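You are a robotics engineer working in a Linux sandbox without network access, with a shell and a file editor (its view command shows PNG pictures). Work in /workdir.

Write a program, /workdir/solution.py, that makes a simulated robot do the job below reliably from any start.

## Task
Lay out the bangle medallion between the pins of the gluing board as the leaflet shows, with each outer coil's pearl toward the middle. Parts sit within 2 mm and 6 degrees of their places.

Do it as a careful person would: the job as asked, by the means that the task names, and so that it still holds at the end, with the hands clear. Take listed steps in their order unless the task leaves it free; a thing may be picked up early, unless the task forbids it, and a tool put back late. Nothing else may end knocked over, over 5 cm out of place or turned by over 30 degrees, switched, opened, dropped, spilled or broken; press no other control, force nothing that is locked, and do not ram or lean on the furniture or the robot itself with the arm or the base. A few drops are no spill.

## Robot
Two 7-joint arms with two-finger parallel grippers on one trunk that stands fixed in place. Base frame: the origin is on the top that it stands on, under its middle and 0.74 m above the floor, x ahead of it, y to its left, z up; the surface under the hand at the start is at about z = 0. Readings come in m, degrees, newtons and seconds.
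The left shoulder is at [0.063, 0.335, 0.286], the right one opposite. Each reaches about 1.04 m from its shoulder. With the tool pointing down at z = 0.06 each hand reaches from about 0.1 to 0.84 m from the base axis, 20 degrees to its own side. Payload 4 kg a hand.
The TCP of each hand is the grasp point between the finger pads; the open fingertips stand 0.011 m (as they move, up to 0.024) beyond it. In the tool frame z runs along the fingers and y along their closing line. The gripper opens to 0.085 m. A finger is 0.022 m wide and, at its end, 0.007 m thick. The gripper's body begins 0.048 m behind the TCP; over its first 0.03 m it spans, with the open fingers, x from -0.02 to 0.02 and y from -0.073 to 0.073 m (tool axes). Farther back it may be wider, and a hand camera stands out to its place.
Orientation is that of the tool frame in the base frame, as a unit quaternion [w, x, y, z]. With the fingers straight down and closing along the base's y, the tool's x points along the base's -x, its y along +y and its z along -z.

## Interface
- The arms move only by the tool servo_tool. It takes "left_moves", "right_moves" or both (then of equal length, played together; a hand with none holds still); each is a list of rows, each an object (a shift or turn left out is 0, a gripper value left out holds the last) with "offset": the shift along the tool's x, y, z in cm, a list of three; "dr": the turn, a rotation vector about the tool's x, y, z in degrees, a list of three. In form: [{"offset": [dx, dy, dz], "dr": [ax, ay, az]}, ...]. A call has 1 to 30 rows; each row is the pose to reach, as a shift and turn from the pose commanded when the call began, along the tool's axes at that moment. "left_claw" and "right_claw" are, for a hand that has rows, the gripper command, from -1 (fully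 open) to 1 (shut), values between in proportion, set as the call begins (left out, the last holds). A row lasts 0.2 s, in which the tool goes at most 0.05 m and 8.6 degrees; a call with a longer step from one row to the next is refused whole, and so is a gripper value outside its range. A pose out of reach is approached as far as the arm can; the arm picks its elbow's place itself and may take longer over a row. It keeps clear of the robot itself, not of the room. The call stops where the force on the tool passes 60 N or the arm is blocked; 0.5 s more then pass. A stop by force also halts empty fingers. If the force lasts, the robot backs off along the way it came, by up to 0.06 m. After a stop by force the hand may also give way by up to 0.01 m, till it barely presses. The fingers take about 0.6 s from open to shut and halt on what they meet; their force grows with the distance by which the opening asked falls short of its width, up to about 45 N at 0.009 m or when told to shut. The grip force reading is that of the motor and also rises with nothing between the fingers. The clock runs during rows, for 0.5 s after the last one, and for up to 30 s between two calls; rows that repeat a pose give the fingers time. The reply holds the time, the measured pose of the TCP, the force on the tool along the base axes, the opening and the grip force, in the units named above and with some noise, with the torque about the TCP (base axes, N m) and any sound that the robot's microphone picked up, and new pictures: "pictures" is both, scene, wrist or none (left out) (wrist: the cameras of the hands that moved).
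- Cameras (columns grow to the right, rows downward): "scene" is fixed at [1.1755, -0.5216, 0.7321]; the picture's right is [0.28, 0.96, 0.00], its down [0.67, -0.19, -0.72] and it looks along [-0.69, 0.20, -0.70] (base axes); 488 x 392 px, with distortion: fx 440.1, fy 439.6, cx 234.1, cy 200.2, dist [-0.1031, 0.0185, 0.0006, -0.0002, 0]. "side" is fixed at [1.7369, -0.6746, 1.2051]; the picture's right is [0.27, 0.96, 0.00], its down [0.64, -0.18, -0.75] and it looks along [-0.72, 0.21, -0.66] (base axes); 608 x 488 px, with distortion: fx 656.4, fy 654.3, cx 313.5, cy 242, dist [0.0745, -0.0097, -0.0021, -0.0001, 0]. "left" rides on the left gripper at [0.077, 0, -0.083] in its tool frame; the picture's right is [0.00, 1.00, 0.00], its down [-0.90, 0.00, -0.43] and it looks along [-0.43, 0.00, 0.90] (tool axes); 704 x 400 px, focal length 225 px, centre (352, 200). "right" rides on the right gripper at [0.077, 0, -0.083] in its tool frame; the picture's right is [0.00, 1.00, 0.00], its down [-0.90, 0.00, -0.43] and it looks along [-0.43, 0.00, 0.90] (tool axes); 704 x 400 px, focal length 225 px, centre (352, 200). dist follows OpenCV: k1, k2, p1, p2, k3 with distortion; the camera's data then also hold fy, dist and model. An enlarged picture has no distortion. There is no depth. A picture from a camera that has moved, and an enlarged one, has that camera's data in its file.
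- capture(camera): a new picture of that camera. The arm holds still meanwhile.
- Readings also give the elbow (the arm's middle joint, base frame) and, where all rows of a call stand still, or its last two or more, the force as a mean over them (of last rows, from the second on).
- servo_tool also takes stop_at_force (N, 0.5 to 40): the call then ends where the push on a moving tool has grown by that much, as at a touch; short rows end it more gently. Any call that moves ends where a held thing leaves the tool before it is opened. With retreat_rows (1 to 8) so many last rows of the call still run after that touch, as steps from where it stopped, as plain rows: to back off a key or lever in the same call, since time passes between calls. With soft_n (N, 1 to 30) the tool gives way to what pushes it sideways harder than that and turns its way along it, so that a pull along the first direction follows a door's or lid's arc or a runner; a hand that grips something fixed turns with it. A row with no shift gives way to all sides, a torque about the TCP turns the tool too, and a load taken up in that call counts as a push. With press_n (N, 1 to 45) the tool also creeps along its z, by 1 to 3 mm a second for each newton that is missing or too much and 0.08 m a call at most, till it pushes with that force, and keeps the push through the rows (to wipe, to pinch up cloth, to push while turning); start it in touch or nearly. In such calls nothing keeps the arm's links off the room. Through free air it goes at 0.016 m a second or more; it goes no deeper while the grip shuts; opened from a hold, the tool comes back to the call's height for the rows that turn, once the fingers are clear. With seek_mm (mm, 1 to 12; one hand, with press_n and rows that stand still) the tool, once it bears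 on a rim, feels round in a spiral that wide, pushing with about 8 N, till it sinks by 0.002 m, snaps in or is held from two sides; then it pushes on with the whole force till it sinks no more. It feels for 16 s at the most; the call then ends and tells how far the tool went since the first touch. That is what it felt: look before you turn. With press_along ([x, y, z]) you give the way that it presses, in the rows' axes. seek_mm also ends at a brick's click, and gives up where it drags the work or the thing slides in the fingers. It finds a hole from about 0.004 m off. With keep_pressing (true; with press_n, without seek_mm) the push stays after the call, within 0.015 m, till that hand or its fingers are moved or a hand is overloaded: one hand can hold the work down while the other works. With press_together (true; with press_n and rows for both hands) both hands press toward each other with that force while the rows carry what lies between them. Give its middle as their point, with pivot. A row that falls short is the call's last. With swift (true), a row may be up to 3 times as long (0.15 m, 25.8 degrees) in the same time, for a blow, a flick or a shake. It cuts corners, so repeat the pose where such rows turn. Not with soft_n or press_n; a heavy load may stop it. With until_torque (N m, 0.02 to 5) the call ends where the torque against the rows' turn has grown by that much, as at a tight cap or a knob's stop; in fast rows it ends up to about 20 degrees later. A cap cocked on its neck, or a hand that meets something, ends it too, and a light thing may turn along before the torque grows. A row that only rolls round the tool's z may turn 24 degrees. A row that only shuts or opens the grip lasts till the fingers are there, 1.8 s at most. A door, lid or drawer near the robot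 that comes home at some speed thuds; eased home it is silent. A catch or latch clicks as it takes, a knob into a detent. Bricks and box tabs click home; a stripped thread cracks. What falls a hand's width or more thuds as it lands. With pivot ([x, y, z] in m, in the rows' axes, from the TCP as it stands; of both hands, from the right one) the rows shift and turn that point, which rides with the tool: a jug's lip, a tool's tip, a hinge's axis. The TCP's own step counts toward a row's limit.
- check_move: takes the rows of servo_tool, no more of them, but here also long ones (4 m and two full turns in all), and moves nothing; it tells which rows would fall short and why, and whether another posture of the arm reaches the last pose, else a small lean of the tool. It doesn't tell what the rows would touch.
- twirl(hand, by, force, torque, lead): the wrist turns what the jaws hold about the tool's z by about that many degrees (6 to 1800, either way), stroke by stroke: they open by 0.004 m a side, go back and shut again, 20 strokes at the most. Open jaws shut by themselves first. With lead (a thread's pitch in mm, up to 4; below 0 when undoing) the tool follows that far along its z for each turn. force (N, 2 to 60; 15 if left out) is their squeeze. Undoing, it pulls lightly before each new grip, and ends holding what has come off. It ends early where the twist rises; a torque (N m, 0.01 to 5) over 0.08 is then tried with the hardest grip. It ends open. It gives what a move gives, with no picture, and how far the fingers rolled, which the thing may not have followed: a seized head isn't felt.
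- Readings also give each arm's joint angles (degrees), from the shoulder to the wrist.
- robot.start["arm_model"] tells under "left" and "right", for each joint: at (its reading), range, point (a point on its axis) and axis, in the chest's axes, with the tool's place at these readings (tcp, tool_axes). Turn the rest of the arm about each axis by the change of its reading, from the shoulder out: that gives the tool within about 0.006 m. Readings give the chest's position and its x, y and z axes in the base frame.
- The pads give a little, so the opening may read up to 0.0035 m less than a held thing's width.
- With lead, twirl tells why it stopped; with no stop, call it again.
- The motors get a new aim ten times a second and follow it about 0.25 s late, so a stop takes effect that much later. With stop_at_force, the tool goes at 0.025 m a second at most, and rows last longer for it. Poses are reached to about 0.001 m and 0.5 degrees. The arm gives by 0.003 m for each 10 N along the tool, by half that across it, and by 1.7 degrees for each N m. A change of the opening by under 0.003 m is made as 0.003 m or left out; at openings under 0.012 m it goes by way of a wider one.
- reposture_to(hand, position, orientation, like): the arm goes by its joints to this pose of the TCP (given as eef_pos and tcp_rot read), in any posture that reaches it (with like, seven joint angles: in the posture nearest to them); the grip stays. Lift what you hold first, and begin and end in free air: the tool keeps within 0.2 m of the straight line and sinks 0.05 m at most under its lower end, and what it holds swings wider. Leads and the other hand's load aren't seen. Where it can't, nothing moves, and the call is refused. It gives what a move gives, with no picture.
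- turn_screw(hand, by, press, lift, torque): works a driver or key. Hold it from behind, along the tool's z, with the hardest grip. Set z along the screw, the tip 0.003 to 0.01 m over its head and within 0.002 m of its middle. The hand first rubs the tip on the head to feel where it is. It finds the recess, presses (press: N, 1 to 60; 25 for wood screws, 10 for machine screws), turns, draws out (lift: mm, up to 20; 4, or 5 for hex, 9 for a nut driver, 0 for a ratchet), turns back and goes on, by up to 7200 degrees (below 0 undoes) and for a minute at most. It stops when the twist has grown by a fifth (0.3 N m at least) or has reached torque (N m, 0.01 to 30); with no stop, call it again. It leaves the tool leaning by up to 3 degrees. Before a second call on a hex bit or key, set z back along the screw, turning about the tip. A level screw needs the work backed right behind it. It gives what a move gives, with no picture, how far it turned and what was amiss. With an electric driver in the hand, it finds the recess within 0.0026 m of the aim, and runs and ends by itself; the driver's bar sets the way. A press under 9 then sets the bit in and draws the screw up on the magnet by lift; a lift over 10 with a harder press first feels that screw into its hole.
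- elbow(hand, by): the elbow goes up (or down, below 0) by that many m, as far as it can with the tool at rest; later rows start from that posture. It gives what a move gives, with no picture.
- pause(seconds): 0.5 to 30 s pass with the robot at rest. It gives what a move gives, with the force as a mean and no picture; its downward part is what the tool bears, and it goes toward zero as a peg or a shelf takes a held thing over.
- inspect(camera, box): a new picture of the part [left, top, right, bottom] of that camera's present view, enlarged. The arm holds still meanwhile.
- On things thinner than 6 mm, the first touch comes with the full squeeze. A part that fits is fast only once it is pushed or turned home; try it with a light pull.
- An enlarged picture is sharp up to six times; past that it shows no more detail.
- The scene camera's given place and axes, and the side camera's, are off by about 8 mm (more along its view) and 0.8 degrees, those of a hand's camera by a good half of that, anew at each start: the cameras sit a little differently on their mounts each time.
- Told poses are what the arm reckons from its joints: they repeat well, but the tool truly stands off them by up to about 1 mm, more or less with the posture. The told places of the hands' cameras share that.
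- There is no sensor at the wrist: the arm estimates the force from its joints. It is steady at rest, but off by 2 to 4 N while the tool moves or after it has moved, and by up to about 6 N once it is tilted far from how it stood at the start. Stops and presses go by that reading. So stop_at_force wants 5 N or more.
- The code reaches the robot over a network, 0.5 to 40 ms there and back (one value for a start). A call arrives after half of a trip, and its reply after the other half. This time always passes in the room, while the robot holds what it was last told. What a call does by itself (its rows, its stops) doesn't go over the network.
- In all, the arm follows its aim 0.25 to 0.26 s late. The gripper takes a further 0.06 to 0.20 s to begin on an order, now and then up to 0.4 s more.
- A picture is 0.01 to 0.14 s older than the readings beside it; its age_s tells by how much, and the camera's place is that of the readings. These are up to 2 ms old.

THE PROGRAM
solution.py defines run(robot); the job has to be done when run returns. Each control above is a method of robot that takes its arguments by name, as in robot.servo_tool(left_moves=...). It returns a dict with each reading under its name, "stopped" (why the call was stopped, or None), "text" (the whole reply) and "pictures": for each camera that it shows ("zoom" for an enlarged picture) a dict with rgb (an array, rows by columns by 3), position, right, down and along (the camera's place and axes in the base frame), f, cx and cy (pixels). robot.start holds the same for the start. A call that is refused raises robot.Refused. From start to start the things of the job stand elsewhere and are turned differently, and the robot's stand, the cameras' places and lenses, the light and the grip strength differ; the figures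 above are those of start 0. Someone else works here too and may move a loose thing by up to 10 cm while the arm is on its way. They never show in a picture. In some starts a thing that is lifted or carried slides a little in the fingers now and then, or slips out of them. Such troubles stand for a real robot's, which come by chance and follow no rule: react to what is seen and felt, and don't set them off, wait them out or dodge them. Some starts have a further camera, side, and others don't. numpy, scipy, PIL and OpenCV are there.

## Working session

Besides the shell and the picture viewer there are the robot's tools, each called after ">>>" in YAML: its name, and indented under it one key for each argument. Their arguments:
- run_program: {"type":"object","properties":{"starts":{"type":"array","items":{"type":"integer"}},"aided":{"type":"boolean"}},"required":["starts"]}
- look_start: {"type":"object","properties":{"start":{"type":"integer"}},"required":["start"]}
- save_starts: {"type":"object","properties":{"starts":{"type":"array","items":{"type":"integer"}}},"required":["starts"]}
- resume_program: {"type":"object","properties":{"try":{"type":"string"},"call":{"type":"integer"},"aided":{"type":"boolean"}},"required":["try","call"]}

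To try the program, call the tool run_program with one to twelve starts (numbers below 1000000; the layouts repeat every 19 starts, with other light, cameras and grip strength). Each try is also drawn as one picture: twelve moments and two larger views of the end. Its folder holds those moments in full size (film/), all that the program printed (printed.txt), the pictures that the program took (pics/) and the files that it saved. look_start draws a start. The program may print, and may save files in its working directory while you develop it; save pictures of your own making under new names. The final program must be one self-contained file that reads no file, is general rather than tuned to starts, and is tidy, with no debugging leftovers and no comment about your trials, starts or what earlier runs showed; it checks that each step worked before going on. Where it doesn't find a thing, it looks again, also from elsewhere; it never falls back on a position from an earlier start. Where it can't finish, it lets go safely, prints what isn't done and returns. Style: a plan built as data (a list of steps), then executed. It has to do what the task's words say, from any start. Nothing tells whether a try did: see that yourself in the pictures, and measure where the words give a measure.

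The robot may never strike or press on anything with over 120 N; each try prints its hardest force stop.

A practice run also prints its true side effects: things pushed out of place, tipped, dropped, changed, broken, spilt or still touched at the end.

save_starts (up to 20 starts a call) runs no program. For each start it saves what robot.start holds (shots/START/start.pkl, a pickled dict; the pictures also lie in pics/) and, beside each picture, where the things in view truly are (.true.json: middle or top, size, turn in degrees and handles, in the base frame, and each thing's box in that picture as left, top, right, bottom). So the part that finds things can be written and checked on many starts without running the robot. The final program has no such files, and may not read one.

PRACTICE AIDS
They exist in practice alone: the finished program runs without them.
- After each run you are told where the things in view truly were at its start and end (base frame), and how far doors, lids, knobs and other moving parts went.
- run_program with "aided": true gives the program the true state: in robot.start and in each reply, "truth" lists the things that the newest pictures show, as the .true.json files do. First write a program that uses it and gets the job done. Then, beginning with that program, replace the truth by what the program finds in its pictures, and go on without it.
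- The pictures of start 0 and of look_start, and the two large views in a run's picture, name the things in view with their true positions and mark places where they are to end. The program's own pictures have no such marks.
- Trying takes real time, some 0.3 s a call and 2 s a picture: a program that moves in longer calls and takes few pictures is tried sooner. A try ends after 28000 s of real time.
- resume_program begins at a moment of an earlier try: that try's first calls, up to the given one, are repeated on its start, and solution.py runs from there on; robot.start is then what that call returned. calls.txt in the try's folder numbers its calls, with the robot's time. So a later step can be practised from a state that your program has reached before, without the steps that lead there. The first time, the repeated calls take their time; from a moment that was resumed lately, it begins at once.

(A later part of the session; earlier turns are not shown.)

```bash
cd /workdir; cat src/80_job.py
```

```text
# ---------------------------------------------------------------- the work

class Job:
    def __init__(self, robot):
        self.robot = robot
        self.arm = self.board = self.leaflet = None
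        self.views = []     # those of the last survey
        self.rests, self.stands, self.loose = [], [], []
        self.fallen = []    # where a part that has left the fingers may lie
        self.laid, self.doubtful = [], set()    # steps; the doubtful ones lie only near their seats
        self.held = None    # a Part whose frame is given in the tool's
        self.grips = []     # the tool poses at which the present step has taken hold so far
        self.awkward = []   # the places at which it has found parts that it can't get at
        self.tumbled = False    # whether its part has fallen, and is one that may then lie on its side or its head
        self.handled = False    # whether a part has been moved since the review began

    # ------------------------------------------------------------ getting ready

    def prepare(self):
        """Find the board, give the work to the nearer arm, calibrate its camera and survey the table."""
        pictures = self.robot.start["pictures"].values()
        guesses = sorted((spot_board(View(picture), (400, 0), 900, 2.0) for picture in pictures), key=lambda g: -g[0])
        arms = [Arm(self.robot, side) for side in ("left", "right")]
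        for _, self.board in guesses:
            self.arm, idle = sorted(arms, key=lambda arm: length(arm.shoulder - origin(self.board)))
            try:
                idle.park()
                self.arm.lift(LOOK_HEIGHT)
                self.arm.sweep(tool_pose([*origin(self.board)[:2], LOOK_HEIGHT], self.outward() + 90))
                self.arm.home = self.arm.reply
                self.seek_board()
                self.calibrate()
                self.survey()
                return
            except Setback as setback:
                print(f"Getting ready: {setback}.")
        raise Setback("the work can't be made out")

    def outward(self):
        return bearing(origin(self.board) - self.arm.shoulder)

    def seek_board(self):
        """Find the board roughly. With parts on it its two ends look alike, and then the lesser turn counts."""
        for twist in (90, 270):
            self.travel(self.arm.viewpoint(origin(self.board), 330, self.outward() + twist, ahead=12), opening=WIDEST)
            score, board = spot_board(self.arm.look(), origin(self.board), 300, 1.0)
            if score > (0.3 if self.laid else 0.55):
                reverse = self.laid and abs(yaw_of(inverse(self.board) @ board)) > 90
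                self.board = board @ about(Z, 180 if reverse else 0)
                return
        raise Setback("the gluing board isn't in sight")

    def look_over_board(self):
        """Measure the board's place from above, seeking it first if it has been moved."""
        for _ in range(2):
            view = self.look_down_at(self.board, 125)
            found = view and refit_board(view, self.board, self.taken())
            if found and found.share > 0.4:
                self.board = level(origin(found.frame), yaw_of(found.frame))
                return
            self.seek_board()
        raise Setback("the board's marks can't be made out")

    def calibrate(self):
        """Look at the board from all round to learn how the camera sits on the hand."""
        arm, sightings = self.arm, []
        for twist, tilt in ((90, 0), (135, -25), (180, 0), (225, 20), (270, 0)):
            arm.sweep(arm.viewpoint(origin(self.board), 200, self.outward() + twist, tilt, 10))
            view = arm.look(origin(self.board), 85)
            found = refit_board(view, self.board)
            if found.count > 120:
                sightings.append((view.told, inverse(view.camera) @ found.frame))
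                arm.mount, self.board = solve_mount(sightings)
                patch = apply(found.frame, lattice(*[np.arange(-20, 21, 4)] * 2, [0]))
                colour = np.nanmedian(view.colours(patch[None])[0], 0)
                arm.cast = arm.cast + colour - colour.mean() - CREAM
        if len(sightings) < 4:
            raise Setback("the board's marks can't be made out")

    def survey(self):
        """Map the leaflet, the holders and the loose parts from above the board."""
        arm, middle, views, points = self.arm, origin(self.board) * [1, 1, 0], [], []
        arm.move(raised(arm.tool, 30), pace=15, opening=WIDEST)
        for twist, shifts in ((270, (-1, 1)), (90, (1, -1))):
            heading, pair = self.outward() + twist, []
            for shift in shifts:
                aside = shift * toward(self.outward())
                self.travel(arm.viewpoint(middle + 50 * aside, 400, heading))
                pair.append(arm.look())
                views.append(arm.look(middle + 200 * aside + 130 * toward(heading), 210))
            points.append(stereo_points(*pair))
        if self.leaflet is None:
            points = np.vstack(points)
            self.leaflet = find_leaflet(points[length(points[:, :2] - middle[:2]) < WORK_HALF + 100])
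        self.views, self.loose = views, [part for part in self.loose if part.traced]
        for kind in dict.fromkeys(step.kind for step in PLAN):
            missing = (sum(step.kind is kind and step not in self.laid for step in PLAN)
                       - sum(part.kind is kind for part in self.loose))
            for frame, view in islice(self.sightings(kind), max(missing, 0)):
                self.note(Part(kind, frame), view)

    def sightings(self, kind):
        """The frames at which the last survey may show a part not yet known, likeliest first, each with its view."""
        screen, given = self.relief(0), []
        finds = [(score + 0.15 * (height == BOARD_HEIGHT) + 0.1 * (height == STAND_HEIGHT), frame, view)
                 for view in self.views for height in kind.levels
                 for score, frame in spot(view, kind, level([*origin(self.board)[:2], height]), WORK_HALF, 1.25)]
        for _, frame, view in sorted(finds, key=lambda find: -find[0]):
            sight = np.linspace(origin(frame) + 25 * Z, origin(view.camera), 40)
            if (self.may_lie(frame) and self.is_new(kind, frame) and screen.gap(np.eye(4), sight) > 0
                    and all(apart(frame, other) > 14 for other in given)):
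                given.append(frame)
                yield frame, view

    def taken(self):
        """Where the parts lie, in the board's frame."""
        return [step.seat for step in self.laid] + [inverse(self.board) @ part.frame for part in self.loose]

    def may_lie(self, frame):
        """Whether a frame has the board's height just where it is over the board."""
        local = origin(inverse(self.board) @ frame)
        return (np.abs(local[:2]) < BOARD_HALF).all() == (origin(frame)[2] > BOARD_HEIGHT - 1)

    def is_new(self, kind, frame):
        """Whether a part there would be none of those known, nor a piece of one."""
        alike = {COIL: (COIL, CENTRE), PEARL: (PEARL, COIL)}.get(kind, (kind,))
        loose = [part.frame for part in self.loose if part.kind in alike]
        laid = [self.board @ step.seat for step in self.laid if step.kind in alike]
        on_top = 0.65 * kind.body[0][1] + 0.15 * lean_of(frame)
        return (all(apart(frame, other) > 0.7 * kind.radius + 12 for other in loose)
                and all(apart(frame, other) > 12 or origin(frame - other)[2] > on_top for other in laid))

    def note(self, part, view):
        """Enter a loose part, and the holder that it lies on."""
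        self.loose.append(part)
        if part.kind is PEARL and part.traced:
            self.stands = [other for other in self.stands if apart(other, part.frame) > 16]
            if abs(origin(part.frame)[2] - STAND_HEIGHT) < 2:
                self.stands.append(level([*origin(part.frame)[:2], 0]))
        rest = find_rest(view, part.frame) if part.kind is BANGLE else None
        if rest is not None:
            self.rests = [other for other in self.rests if apart(other, rest) > 40] + [rest]

    def relief(self, margin, without=None):
        relief = Relief(origin(self.board), margin)
        relief.add_block(self.board, BOARD_HALF, 0)
        relief.add_post(pose(self.arm.shoulder), 55, 0)
        for x, y, radius, height in PINS:
            relief.add_post(self.board @ pose((x, y, 0)), radius, height)
        for stand in self.stands:
            relief.add_post(stand, 14, STAND_HEIGHT)
        for rest in self.rests:
            relief.add_block(rest, (60, 25), 7)
            for side in (-1, 1):
                relief.add_block(rest @ pose(17 * side * Y), (60, 3), REST_HEIGHT)
        for part in self.loose + [Part(step.kind, self.board @ step.seat) for step in self.laid]:
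            for radius, height in part.kind.body if part is not without else ():
                relief.add_post(part.frame, radius, height)
        if self.leaflet is not None:
            relief.add_leaflet(*self.leaflet)
        return relief

    # ------------------------------------------------------------ moving about

    def travel(self, goal, **options):
        """Move through free air, by way of another pose if something stands in the straight way."""
        self.arm.straighten()
        arm, start, relief = self.arm, self.arm.tool, self.relief(2)
        widths = (arm.opening, options.get("opening", arm.opening))
        skin = hand_skin(min(widths), max(widths))
        if self.held:
            skin = np.vstack([skin, apply(self.held.frame, circle(self.held.kind.radius, 16).points)])
        room = min(6, relief.gap(start, skin) - 1, relief.gap(goal, skin) - 1)

        def clear(first, second):
            poses = arm.path(first, second, 10)
            return arm.spans(poses[:-1]).all() and relief.gap(poses, skin).min() > room

        pace = 25 if self.held else 40
        if not clear(start, goal):
            straight = arm.path(start, goal, 10)
            shifts = pose(lattice(*[np.arange(-150, 151, 50)] * 2, (0, 25, 70, 150)))
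            stops = np.concatenate([shifts @ end for end in (start, straight[len(straight) // 2], goal)])
            detours = length(origin(stops - start)) + length(origin(stops - goal)) + origin(stops)[:, 2]
            usable = arm.spans(stops) & (relief.gap(stops, skin) > room)
            stop = next((stop for stop in stops[usable][np.argsort(detours[usable])]
                         if clear(start, stop) and clear(stop, goal)), None)
            if stop is None:
                raise Setback("there is no clear way")
            arm.sweep(stop, pace)
        arm.sweep(goal, pace, **options)

    def go_over(self, frame, slant=3, twist=None):
        """Bring the camera close over a frame, as near that slant and twist as there is room for; whether there is."""
        arm = self.arm
        heading, tilt, distance = lattice(np.arange(0, 360, 10), np.arange(-50, 21, 10), (165, 200, 250, 320)).T
        tools = arm.viewpoint(origin(frame), distance, heading, tilt, np.clip(slant - tilt, 3, max(slant, 30)))
        astray = np.abs(arm.twist_of(tools) - (twist or arm.twist_of(arm.tool)))
        cost = arm.strain(tools) + distance / 25 + astray / (15 if twist else 60)
        cost[self.relief(4).gap(tools, hand_skin(30, WIDEST)) < 15] = np.inf
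        if np.isfinite(cost.min()):
            self.travel(tools[cost.argmin()], opening=WIDEST)
        return np.isfinite(cost.min())

    def look_down_at(self, frame, radius, slant=3, twist=None):
        return self.arm.look(origin(frame), radius) if self.go_over(frame, slant, twist) else None

    def hover(self, tool):
        """The pose straight above at which the hand and its load pass over the work."""
        lowest = apply(tool, hand_skin(0, 0))[:, 2].min()
        if self.held:
            lowest = min(lowest, origin(tool @ self.held.frame)[2])
        return raised(tool, max(CARRY_HEIGHT - lowest, 12))

    # ------------------------------------------------------------ choosing poses

    def releases(self, step, held, reliefs):
        """The tool poses that leave a part held like this on its seat, and their costs."""
        seats = self.board @ step.seat @ about(Z, np.arange(0, 360, 360 if step.keyed else 7.5))
        tools = seats @ inverse(held)
        skin = hand_skin(step.kind.width, step.kind.width + RELEASE_ROOM)
        drop, wary_drop = (np.maximum(1.0 - relief.gap(tools, skin), 0.4) for relief in reliefs)
        tools = raised(tools, drop)
        cost = self.arm.strain(tools) + (drop + 0.2 * wary_drop) * (2 if step.keyed else 0.2)
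        return tools, np.where(drop < LONGEST_DROP, cost, np.inf)

    def grips_on(self, part):
        """The tool poses that could take the part, were it alone, and their costs."""
        arm, kind = self.arm, part.kind
        heading, tilt, aside, depth = lattice(
            np.arange(0, 360, 5), np.arange(-55, 46, 5), np.linspace(-1, 1, 9), (0.75, 1, 1.4, 1.8)).T
        cost = 3 * aside ** 2 + 8 * np.abs(depth - 1) + np.maximum(tilt, 0) / 3
        aside, depth = aside * (PAD_HALF - 0.8 * kind.bite), depth * kind.bite
        contact = np.column_stack([aside, 0 * tilt, fingertip(kind.width) - depth])
        tools = tool_pose(origin(part.frame @ pose(kind.waist * Z)), heading, tilt) @ pose(-contact)
        cost += arm.strain(tools) + np.abs(arm.twist_of(tools) - arm.twist_of(arm.tool)) / 120
        cost += 60 * np.abs(tools[:, :3, 1] @ part.frame[:3, 2])
        for earlier in self.grips:
            cost += 8 * (apart(tools, earlier) < 30) * (np.abs(wrapped(heading - heading_of(earlier))) < 20)
        corners = apply(inverse(part.frame) @ tools, lattice([-PAD_HALF, PAD_HALF], [0], [fingertip(kind.width)]))
        usable = np.isfinite(cost + arm.strain(raised(tools, 40))) & (corners[..., 2].min(1) >= kind.lowest)
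        return tools[usable], cost[usable]

    def refusals(self, part):
        """How often the present step has found no room for the fingers at this part."""
        return sum(apart(part.frame, place) < 10 for place in self.awkward)

    def choose_grip(self, step, part):
        """The tool pose and the opening that take the part best, given what stands about it and where it has to go."""
        tools, plain_cost = self.grips_on(part)
        daring = 0.4 * min(self.refusals(part), 3)
        close, near, wide = (self.relief(margin - daring, part) for margin in MARGINS)
        least, best, width = np.inf, None, part.kind.width
        for room, surcharge in APPROACHES:
            cost, skin = plain_cost + surcharge, hand_skin(width, width + room)
            for batch in np.array_split(np.argsort(cost), len(cost) // 100 + 1):
                if not len(batch) or cost[batch[0]] >= least:
                    break
                lack = np.maximum(0.5 - close.gap(tools[batch], skin), 0)
                cost[batch] += np.where(lack > part.kind.graze, np.inf, 10 * lack)
                for relief, penalty in ((near, 5), (wide, 3)):
< truncated lines 262-322 >
...            self.note(part, view)
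                return part
        return None

    def sound(self, pearl, view):
        """A pearl's frame on its stand or on the table, whichever a second, slanting view bears out."""
        other, sight = self.look_down_at(pearl, 25, 30), origin(pearl - view.camera) + PEARL.waist * Z
        for height in (STAND_HEIGHT, 0) if other else ():
            guess = pose(sight * (height - origin(pearl)[2]) / sight[2]) @ pearl
            found = locate(other, PEARL, guess)
            if found and apart(found.frame, guess) < 3:
                return guess
        return pearl

    def find(self, step):
        part = self.seek(step)
        if not part:
            raise Setback(f"no loose {step.kind.name} is in sight")
        return part

    def behold(self, kind, frame):
        """The part at about that frame, seen from where the hand is; or None."""
        return locate(self.arm.look(origin(frame @ pose(kind.waist * Z)), kind.radius + 8), kind, frame)

    def pick(self, step, part):
        arm, kind = self.arm, part.kind
        for _ in range(3):
            (grip, opening), planned = self.choose_grip(step, part), part.frame
            try:
                self.travel(self.hover(grip), opening=opening)
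            except Setback:
                self.grips.append(grip)
                raise
            found = self.behold(kind, planned)
            if not found:
                part.traced = False
                raise Setback("it is no longer where it was")
            part.frame = grounded(kind, steadied(found.frame, planned))
            if length(origin(part.frame - planned)) < 2.5 and length(turn_of(inverse(planned) @ part.frame)) < 5:
                break
        self.grips.append(pose(origin(part.frame - planned)) @ grip)
        if not arm.lower(self.grips[-1]):
            raise Setback("the fingers met something")
        arm.grasp(kind.width, kind.force)
        if not arm.holds:
            arm.set_opening(opening)
            raise Setback("the fingers closed on nothing")
        self.held = Part(kind, inverse(arm.tool) @ part.frame)
        self.loose.remove(part)
        arm.move(self.hover(arm.aim), pace=10)

    def check_hold(self):
        """See how the part sits in the fingers now. A ball may lie too dark there; the feel of it then has to do."""
        frame = self.arm.tool @ self.held.frame
        found = self.arm.holds and self.behold(self.held.kind, frame)
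        if found:
            self.held.frame = inverse(self.arm.tool) @ steadied(found.frame, frame)
        elif not (self.arm.holds and self.held.kind.ball):
            raise Setback("it isn't to be seen in the fingers")

    def check_board(self, step):
        """Measure the board's place about a seat anew, in this posture of the arm."""
        view = self.arm.look(apply(self.board, [0.7 * origin(step.seat)])[0], 85)
        curves = board_curves(view, self.board, self.taken())
        found = fit([view], curves, self.board, (1.5, 0.7, 0.15, 0.7), (2.5, 1.5, 1, 0.7))
        if found.share < 0.2:
            raise Setback("the board isn't where it was")
        self.board = level(origin(found.frame), yaw_of(found.frame))

    def place(self, step):
        arm = self.arm
        self.travel(self.hover(self.choose_release(step)))
        self.check_board(step)
        for _ in range(5):
            self.check_hold()
            goal = self.choose_release(step)
            height, turn = origin(arm.tool - goal)[2], length(turn_of(inverse(goal) @ arm.tool))
            if height < 1.5 and apart(arm.tool, goal) < 1.5 and turn < 2 and arm.settle(goal):
                break
            if height < 7:
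                arm.move(raised(arm.aim, 10 - height), pace=10)
            arm.move(raised(goal, 10), pace=10)
            arm.settle(raised(goal, 10))
            if not arm.lower(goal):
                arm.move(raised(arm.tool, 8), pace=10)
        else:
            raise Setback("it doesn't go down between the pins")
        return self.let_go(self.board @ step.seat)

    def let_go(self, landing):
        """Open the fingers and lift them; gives the part, which counts as loose at its landing place."""
        part = Part(self.held.kind, landing, traced=True)
        self.arm.set_opening(part.kind.width + RELEASE_ROOM)
        self.held = None
        self.loose.append(part)
        self.arm.move(self.hover(self.arm.aim), pace=8)
        return part

    def free_bangle(self, step, part):
        """Push a bangle that leans on a pin or a coil from within, up over those below it, till it falls home."""
        arm, lying = self.arm, inverse(self.board) @ part.frame
        self.travel(tool_pose(origin(self.board) + 65 * Z, self.outward() + 180), opening=CENTRE.width + 4.5)
        self.check_board(step)
        seat, frame = self.board @ step.seat, self.board @ lying
        downhill = bearing(origin(seat - frame) + 25 * frame[:3, 2])
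        slack = np.sqrt(BANGLE_BORE ** 2 - (arm.opening / 2 + 7) ** 2) - PAD_HALF
        depth = max(origin(lying)[2] - BANGLE_BORE * np.sin(np.radians(lean_of(lying))) - 1, DISC + 1)
        middles = tool_pose(origin(self.board) + (depth + fingertip(arm.opening)) * Z, downhill + np.array([0, 180]))
        shift, climb = apart(frame, seat), max(origin(step.seat)[2] + 1 - depth, 0)
        beyond, rise = np.transpose([(-3 - shift, 0), (-shift, 0), (-shift / 2, climb / 2), (0, climb), (2.3, climb)])
        push = (pose(np.outer(slack + beyond, toward(downhill)) + np.outer(rise, Z))
                @ middles[arm.strain(middles).argmin()])
        self.travel(self.hover(push[0]))
        if arm.lower(push[0]):
            arm.follow(push[1:], stop_at_force=8)
            arm.move(raised(push[0], climb), pace=3)
        arm.move(self.hover(arm.aim), pace=8)

    def roll_pearl(self, step, part):
        """Roll a pearl to the middle of its coil, under the edge of one tilted fingertip."""
        arm, miss = self.arm, origin(inverse(self.board @ step.seat) @ part.frame) * [1, 1, 0]
        way = ROLL_HEIGHT * Z + np.outer(np.linspace(1, -1, 5), miss * min(1, 3.5 / length(miss)))
        edge = np.array([-PAD_HALF, ROLL_OPENING / 2 + 3.5, fingertip(ROLL_OPENING)])

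        def stroke():
            return tool_pose(apply(self.board @ step.seat, way), self.outward() + 180, -32) @ pose(-edge)

        self.travel(self.hover(stroke()[0]), opening=ROLL_OPENING)
        self.check_board(step)
        arm.move(raised(stroke()[0], 7), pace=10)
        arm.settle(raised(stroke()[0], 7))
        if arm.lower(stroke()[0]):
            arm.follow(stroke()[1:])
        arm.move(raised(arm.aim, 4), pace=1)
        arm.move(self.hover(arm.aim), pace=8)
        self.go_over(self.board @ step.seat)

    def right(self, step):
        """Bring a fallen pompom to its seat and turn it there, hold by hold, till its foot is hidden; gives it."""
        for _ in range(7):
            part, seat = self.find(step), self.board @ step.seat
            if apart(part.frame, seat) < 20:
                middle = pose(origin(part.frame) + POMPOM.waist * Z)
                views = [self.look_down_at(middle, 30, slant, twist) for slant, twist in ALL_ROUND]
                foot = find_foot(filter(None, views), origin(middle))
                if foot is None:
                    self.tumbled = False
                    return part
                lean = min(np.degrees(np.arccos(-foot[2])), WIDEST_TURN)
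                part.frame = middle @ about(toward(bearing(foot) - 90), lean) @ pose(-POMPOM.waist * Z)
            self.pick(step, part)
            self.place(replace(step, seat=raised(step.seat, 5))).frame = self.board @ step.seat
            self.arm.move(raised(self.arm.aim, 20), pace=10)
        raise Setback("it doesn't come to stand on its foot")

    def pinch(self, step):
        """Shut the fingers lightly about the seat from two sides; that centres a fluffy part better than sight can."""
        arm, kind = self.arm, step.kind

        def around(turn):
            middle = origin(self.board @ step.seat) + (kind.waist - 5 + fingertip(kind.width)) * Z
            return tool_pose(middle, self.outward() + turn)

        for turn in (135, 225):
            self.travel(self.hover(around(turn)), opening=kind.width + 24)
            self.check_board(step)
            if arm.lower(around(turn)):
                arm.set_opening(kind.width + 1)
                arm.set_opening(kind.width + 14)
            arm.move(self.hover(arm.aim), pace=8)
        self.go_over(self.board @ step.seat)

    def measure(self, step, part):
        """Measure a part that lies about its seat against the board; whether it is seen there."""
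        if step.kind is BANGLE:
            views, guess = [], inverse(self.board) @ part.frame
            for twist in sorted((90, 270), key=lambda twist: abs(twist - self.arm.twist_of(self.arm.tool))):
                view = self.look_down_at(self.board @ step.seat, 45, 30, twist)
                if not view:
                    return False
                self.check_board(step)
                view.told = inverse(self.board) @ view.told
                views.append(view)
            found = top_bangle(views, step.seat, guess)
        else:
            self.check_board(step)
            found = self.behold(step.kind, part.frame)
        if found:
            part.frame = self.board @ found.frame if step.kind is BANGLE else found.frame
        return bool(found)

    def attempt(self, step, lenience):
        """One try at a step; gives the part and whether it is then seen on its seat."""
        def done():
            return self.measure(step, part) and seated(step, self.board, part.frame, lenience)

        part = self.right(step) if self.tumbled else self.find(step)
        close = apart(part.frame, self.board @ step.seat) < 9
        if close and done():
            return part, True
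        self.handled = True
        if close and step.kind is BANGLE:
            self.free_bangle(step, part)
        elif close and step.kind is PEARL:
            self.roll_pearl(step, part)
        elif not (close and step.pinched):
            self.pick(step, part)
            part = self.place(step)
        if step.pinched:
            self.pinch(step)
        part.frame = self.board @ step.seat
        return part, done()

    def recover(self):
        """Get the hand up and empty after a setback."""
        arm, held = self.arm, self.held
        trail = arm.trail[::-2]
        arm.follow(arm.path(arm.aim, raised(arm.aim, 4), 4))
        if held and not arm.holds:
            self.held, self.tumbled = None, held.kind is POMPOM
            for tool in trail:
                below = level(origin(tool @ held.frame) * [1, 1, 0])
                if all(apart(below, other) > 10 for other in self.fallen):
                    self.fallen.append(raised(below, 0 if self.may_lie(below) else BOARD_HEIGHT))
        arm.straighten()
        arm.move(self.hover(arm.aim), pace=10)
        if self.held:
            self.travel(self.hover(self.grips[-1]))
            arm.lower(raised(self.grips[-1], 0.5))
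            self.let_go(arm.tool @ held.frame)

    def work(self, step, leniences):
        """Carry out a step, judging each result by the next lenience; after a setback, take stock and start afresh."""
        self.grips, self.awkward, self.tumbled, setbacks, shaken = [], [], False, 0, False
        while leniences and setbacks < MOST_SETBACKS:
            try:
                if shaken:
                    self.recover()
                    self.look_over_board()
                if shaken and setbacks > 1:
                    self.survey()
                shaken = False
                part, done = self.attempt(step, leniences[0])
                if done:
                    return self.enter(step, part)
                print(f"{step.name}: it doesn't lie on its seat yet.")
                leniences = leniences[1:]
            except (Setback, self.robot.Refused) as setback:
                print(f"{step.name}: {setback}.")
                setbacks, shaken = setbacks + 1, True
        self.recover()
        part = self.find(step)
        if apart(part.frame, self.board @ step.seat) > 9:
            raise Setback(f"the {step.name} can't be laid")
        self.enter(step, part)
        self.doubtful.add(step)

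    def enter(self, step, part):
        self.loose.remove(part)
        self.laid.append(step)
        self.doubtful.discard(step)

    def review(self):
        """Look at each part again and put it right if need be; whether all could be left as it was."""
        self.handled = False
        self.look_over_board()
        for step in PLAN:
            if not step.covered and step not in self.doubtful:
                self.laid.remove(step)
                self.loose.append(Part(step.kind, self.board @ step.seat, traced=True))
                self.work(step, MENDING)
        return not self.handled

    def retire(self):
        """Let go of what is held and take the hand clear of the work."""
        try:
            self.recover()
            self.travel(tool_pose([*origin(self.board)[:2], 200], self.outward() + 180), opening=WIDEST)
        except (Setback, self.robot.Refused) as setback:
            print(f"The hand can't be taken clear: {setback}.")


def steadied(frame, earlier):
    """A part's new frame, its turn averaged with the earlier one where the change is within what pictures can tell."""
    turn = yaw_of(inverse(earlier) @ frame)
    return frame @ about(Z, -turn / 2) if abs(turn) < 4.5 else frame


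def grounded(kind, frame):
    """A part's frame, brought halfway to the height that it must have if it lies flat at one of its levels."""
    misses = origin(frame)[2] - np.array(kind.levels)
    miss = misses[np.abs(misses).argmin()]
    return raised(frame, -0.5 * miss) if abs(miss) < 2 and lean_of(frame) < 3 else frame


def seated(step, board, frame, lenience):
    """Whether a part lies on its seat: within the step's own limits at lenience 0, within the task's at 1."""
    miss = inverse(board @ step.seat) @ frame
    misses = (apart(miss, pose()), abs(origin(miss)[2]), lean_of(miss), abs(yaw_of(miss)) * step.keyed)
    limits = np.array([step.play, step.rise, 4.5, 3.5])
    return bool((misses < limits + lenience * (TOLERANCES - limits)).all())


def run(robot):
    job = Job(robot)
    try:
        job.prepare()
        for step in PLAN:
            if step.kind.elusive:
                job.seek(step)
        for step in PLAN:
            job.work(step, LAYING)
        for _ in range(2):
            if job.review():
                break
    except (Setback, robot.Refused) as setback:
        print(f"Stopping: {setback}.")
    job.retire()
    left = [step.name for step in PLAN if step not in job.laid or step in job.doubtful]
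    print(f"Not done, or not seen to be: {', '.join(left)}." if left else "The medallion is laid out.")
```

```bash
cd /workdir; sed -n 255,330p src/80_job.py; cat dev/x11.py; cat dev/hook.py
```

```text
            cost, skin = plain_cost + surcharge, hand_skin(width, width + room)
            for batch in np.array_split(np.argsort(cost), len(cost) // 100 + 1):
                if not len(batch) or cost[batch[0]] >= least:
                    break
                lack = np.maximum(0.5 - close.gap(tools[batch], skin), 0)
                cost[batch] += np.where(lack > part.kind.graze, np.inf, 10 * lack)
                for relief, penalty in ((near, 5), (wide, 3)):
                    cost[batch] += np.where(relief.gap(tools[batch], skin) < 0.5, penalty, 0)
                for index in batch[cost[batch] < least]:
                    held = inverse(tools[index]) @ part.frame
                    total = cost[index] + self.releases(step, held, (close, near))[1].min()
                    if total < least:
                        least, best = total, (tools[index], width + room)
        if best is None:
            self.awkward.append(part.frame)
            raise Setback("the fingers can't get at it")
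        return best

    def choose_release(self, step):
        tools, cost = self.releases(step, self.held.frame, [self.relief(margin) for margin in MARGINS[:2]])
        cost = cost + np.abs(self.arm.twist_of(tools) - self.arm.twist_of(self.arm.tool)) / 60
        if np.isinf(cost.min()):
            raise Setback("it can't be set down as it is held")
        return tools[cost.argmin()]

    # ------------------------------------------------------------ one step

    def make_out(self, view, kind, near, doubt):
        """A loose part of this kind near a frame, at whatever height and lean it lies; or None."""
        guesses = [level([*origin(near)[:2], height]) for height in kind.levels]
        guesses = [near] + [guess for guess in guesses if self.may_lie(guess)]
        if kind is COIL:
            guesses += list(guesses[-1] @ TUMBLES)
        fits, new = [], []
        for found in filter(None, (locate(view, kind, guess, doubt) for guess in guesses)):
            fits.append(found)
            new.append(self.is_new(kind, found.frame))
            if new[-1] and found.share > 0.93:
                break
        best = [found for found, is_new in zip(fits, new) if is_new and all(
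            other.count <= found.count or apart(other.frame, found.frame) > 12 for other in fits)]
        return Part(kind, best_fit(best).frame, traced=True) if best else None

    def leads(self, step):
        """Places to seek the step's part: where it fell or was last seen, then those that a new survey shows."""
        def preference(part):
            return self.refusals(part), not part.traced, apart(part.frame, self.board @ step.seat)

        def known():
            for part in sorted((part for part in self.loose if part.kind is step.kind), key=preference):
                self.loose.remove(part)
                yield part.frame

        fallen, self.fallen = self.fallen, []
        yield from fallen or islice(known(), 1)
        self.survey()
        yield from known()
        yield from (frame for frame, _ in islice(self.sightings(step.kind), 8))

    def seek(self, step):
        """A loose part for the step, seen from close by; or None."""
        for lead in self.leads(step):
            view = self.look_down_at(lead, step.kind.radius + 22, step.kind.slant)
            part = view and self.make_out(view, step.kind, lead, 14)
            if part:
                if part.kind is PEARL and origin(part.frame)[2] < BOARD_HEIGHT - 2:
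                    part.frame = self.sound(part.frame, view)
                self.note(part, view)
                return part
        return None

    def sound(self, pearl, view):
        """A pearl's frame on its stand or on the table, whichever a second, slanting view bears out."""
        other, sight = self.look_down_at(pearl, 25, 30), origin(pearl - view.camera) + PEARL.waist * Z
        for height in (STAND_HEIGHT, 0) if other else ():
            guess = pose(sight * (height - origin(pearl)[2]) / sight[2]) @ pearl


def run(robot):
    job = Job(robot); job.prepare(); step = PLAN[-1]; arm = job.arm
    rng = np.random.default_rng(int(abs(origin(arm.tool)[0]) * 1000))
    def truth():
        t = [t for t in _things() if t['name'] == 'tight pompom']
        return t and (t[0]['tilt'], t[0]['centre'])
    job.work(PLAN[5], LAYING); job.work(step, LAYING)
    for goals in ((55,), (80, 70), (80,), (60, 60, 60), (60, 62), 'drop', 'drop'):
        job.laid.remove(step); job.loose.append(Part(POMPOM, job.board @ step.seat, True)); _say('== upset', goals)
        way = rng.uniform(0, 360)
        for angle in goals if goals != 'drop' else (80,):
            part = job.find(step); job.grips = []
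            middle = origin(part.frame) + 17 * Z
            part.frame = pose(middle, -angle * toward(way + 90)) @ pose(-17 * Z)
            job.pick(step, part); first = job.grips[-1]
            if goals == 'drop':
                job.travel(raised(pose((-75, 0, 0)) @ job.hover(job.choose_release(step)), 15)); arm.set_opening(60); job.recover(); break
            let_go = job.let_go; last = []
            job.let_go = lambda landing: (last.append(arm.tool), let_go(landing))[1]
            job.place(replace(step, seat=raised(step.seat, 5))).frame = job.board @ step.seat; job.let_go = let_go; arm.lift(95)
            way = bearing((last[0] @ inverse(first) @ pose(turn=20 * toward(way + 90)))[:3, 2])
        find, seen, attempt = job.find, [], job.attempt
        job.find = lambda s: (find(s), seen.append(truth()[0]))[0]
        def once(*a):
            job.tumbled, job.attempt = True, attempt
            return attempt(*a)
        job.attempt = once
        job.work(step, LAYING); job.find = find
        print(goals, 'tilts', seen, 'end', truth(), 'doubtful' * len(job.doubtful))
    job.retire()


# ---- development hooks (not part of the final program)
import pickle as _pickle, time as _time, sys as _sys, traceback as _tb
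_LOG=[]; _TXT=[]; _J=[None]; _STEP=['']; _TRUTH=[None]; _QUIET=[0]; _SETTLE=[]
_NAMES={'centre piece':'pink centre piece','coil':'pearl coil','bangle':'thin bangle','pearl':'loose pearl','hanging ring':'hanging ring','pompom':'tight pompom'}
class _Proxy:
    def __init__(s,r): s._r=r; s.n=0
    def __getattr__(s,k):
        f=getattr(s._r,k)
        if k=='elbow':
            def g(**kw):
                a=_J[0].arm; t0,e0,T0=a.reply['time'],a.reading('elbow'),a.tool; s.n+=1; r=f(**kw); sd=kw['hand']
                _say('    elbow',(1000*e0).round(),'->',(1000*np.array(r[sd+'_elbow'])).round(),'dt %.1f'%(r['time']-t0),'tool moved',(1000*np.array(r[sd+'_eef_pos'])-origin(T0)).round(1),r['stopped'],'q',np.round(r[sd+'_joint angles'])); return r
            return g
        if k in ('servo_tool','inspect','capture'):
            def g(**kw):
                s.n+=1; r=f(**kw)
                if k!='servo_tool': _TRUTH[0]=r.get('truth')
                return r
            return g
        return f
def _say(*a): _TXT.append(' '.join(str(x) for x in a))
def _six(T): return np.r_[origin(T),turn_of(T)].round(2)
def _hd(a,T): return 'p%s h%.0f tw%.0f lean%.0f wr%.0f'%(origin(T).round(1),wrapped(heading_of(T)),a.twist_of(T),lean_of(T),length(a.wrist_of(T)))
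def _things():
    t=_TRUTH[0]
    return (t.get('things',[]) if isinstance(t,dict) else t) or []
def _vs(kind,fr):
    c=[t for t in _things() if t['name']==_NAMES[kind.name] or (kind is PEARL and 'pearl' in t['name'] and 'coil' not in t['name'] and 'stand' not in t['name'])]
    if not c: return ''
    t=min(c,key=lambda t:length(1000*np.array(t['centre'])-origin(fr)))
    return 'TRUTH d%s z%.0f'%((origin(fr)[:2]-1000*np.array(t['centre'][:2])).round(1),origin(fr)[2]-1000*t['foot_top_z'][0])+(' dyaw %.1f'%wrapped(yaw_of(fr)-180-t['yaw']) if kind is COIL else '')+(' tilt %s'%t['tilt'] if t['tilt'] else '')
_look=Arm.look
def _logged(self,centre=None,radius=0.0):
    v=_look(self,centre,radius); f=_sys._getframe(1); j=_J[0]
    if f.f_code.co_name=='behold': f=f.f_back
    v.index=len(_LOG)
    _LOG.append(dict(tag=f.f_code.co_name,step=_STEP[0],told=v.told,focal=v.focal,middle=v.middle,mount=v.mount,cast=self.cast,png=cv2.imencode('.jpg',v.rgb,[1,90])[1],tool=self.tool,opening=self.opening,centre=centre,side=self.side,time=self.reply['time'],q=self.reading('joint angles'),board=j and j.board,fits=[],held=j and j.held and j.held.frame,truth=_things()))
    _say('  view',v.index,f.f_code.co_name,'c%d t%.0f'%(self.robot.n,self.reply['time']),_hd(self,self.tool),'q',self.reading('joint angles').round().astype(int),'F',self.reading('wrist_force'),'op %.1f/%.0f'%(self.opening,self.reading('gripper_force')))
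    return v
Arm.look=_logged
_locate=locate
def locate(view,kind,guess,*a,**k):
    r=_locate(view,kind,guess,*a,**k)
    _LOG[view.index]['fits'].append(dict(kind=kind.name,guess=guess,frame=r and r.frame,share=r and r.share))
    if r or not _QUIET[0]: _say('    locate',kind.name,*(('at',origin(r.frame).round(1),'yaw %.1f lean %.1f'%(yaw_of(r.frame),lean_of(r.frame)),'moved',origin(r.frame-guess).round(1),'%.1f'%wrapped(yaw_of(r.frame)-yaw_of(guess)),'share %.2f/%d'%(r.share,r.count),_vs(kind,r.frame)) if r else ('NONE',)))
    return r
_fit=fit
def fit(*a):
    r=_fit(*a)
    if _sys._getframe(1).f_code.co_name=='check_board': _say('    board',origin(r.frame).round(2),'%.2f'%yaw_of(r.frame),'share %.2f/%d'%(r.share,r.count))
    return r
_refit=refit_board
def refit_board(*a):
    r=_refit(*a); _say('    refit',origin(r.frame).round(2),'%.2f'%yaw_of(r.frame),'share %.2f/%d'%(r.share,r.count)); return r
def _wrap(cls,name,after,quiet=0):
    f=getattr(cls,name)
    def g(self,*a,**k):
        t=_time.process_time(); _QUIET[0]+=quiet
        try: r=f(self,*a,**k)
        except Setback as e: _say('!!',name,e); raise
        finally: _QUIET[0]-=quiet
        after(self,r,a,_time.process_time()-t); return r
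    g.__name__=name; setattr(cls,name,g)
_wrap(Job,'choose_grip',lambda j,r,a,t:_say('  grip',_hd(j.arm,r[0]),'op',r[1],'held',origin(inverse(r[0])@a[1].frame).round(1),'cpu %.1f'%t))
_wrap(Job,'make_out',lambda j,r,a,t:_say('    made out',r and _six(r.frame),'cpu %.1f'%t),1)
_wrap(Job,'check_hold',lambda j,r,a,t:_say('    held',origin(j.held.frame).round(1)))
_wrap(Job,'calibrate',lambda j,r,a,t:_say('mount',_six(j.arm.mount),'board',origin(j.board).round(2),'%.2f'%yaw_of(j.board),'cast',j.arm.cast))
_wrap(Job,'survey',lambda j,r,a,t:_say('survey cpu %.1f'%t,' '.join('%s(%d,%d,%d)'%(p.kind.name[:2],*origin(p.frame).round()) for p in j.loose),'leaflet',j.leaflet and (_six(j.leaflet[0]).round().tolist(),round(j.leaflet[1])),'rests',len(j.rests)))
_wrap(Job,'recover',lambda j,r,a,t:_say('  recovered'))
_wrap(Job,'pick',lambda j,r,a,t:_say('    picked op %.1f/%.0f'%(j.arm.opening,j.arm.reading('gripper_force')),origin(j.held.frame).round(1)))
_wrap(Job,'place',lambda j,r,a,t:None)
_wrap(Job,'find',lambda j,r,a,t:None)
_wrap(Arm,'lower',lambda m,r,a,t:_say('    lower',r,'err',origin(m.tool-a[0]).round(1),'F',m.reading('wrist_force')))
_follow=Arm.follow
def _fl(self,poses,opening=None,**o):
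    before=self.tool; r=_follow(self,poses,opening,**o)
    _SETTLE.append((before,poses[-1],self.tool,len(poses),_sys._getframe(2).f_code.co_name,self.reading('joint angles')))
    if not r: _say('    STOPPED',self.reply['stopped'],_hd(self,self.tool),'goal',_hd(self,poses[-1]),'q',self.reading('joint angles').round(),'F',self.reading('wrist_force'))
    return r
Arm.follow=_fl
_seated=seated
def seated(step,board,frame,*al):
    r=_seated(step,board,frame,*al); m=inverse(board@step.seat)@frame; _say('  seated',step.name,r,origin(m).round(1),'lean %.1f'%lean_of(m),'yaw %.1f'%yaw_of(m) if step.keyed else ''); return r
_work=Job.work
def _l(self,step,strict):
    _STEP[0]=step.name; _say('==',step.name); return _work(self,step,strict)
Job.work=_l
_review=Job.review
def _r(self):
    _STEP[0]='review'; _say('== review'); return _review(self)
Job.review=_r
_init=Job.__init__
def _i(self,*a): _J[0]=self; _init(self,*a)
Job.__init__=_i
_run=run
def run(robot):
    np.set_printoptions(precision=2,suppress=True,linewidth=250)
    t=_time.time(); del _LOG[:],_TXT[:],_SETTLE[:]
    try: _run(_Proxy(robot))
    except Exception: _say(_tb.format_exc()); print(_tb.format_exc()[-600:])
    finally:
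        _pickle.dump(_LOG,open('views.pkl','wb')); _pickle.dump(_SETTLE,open('moves.pkl','wb')); open('trace.txt','w').write('\n'.join(_TXT)+'\n'); print('real %.0f s, %d pictures'%(_time.time()-t,len(_LOG)))
```

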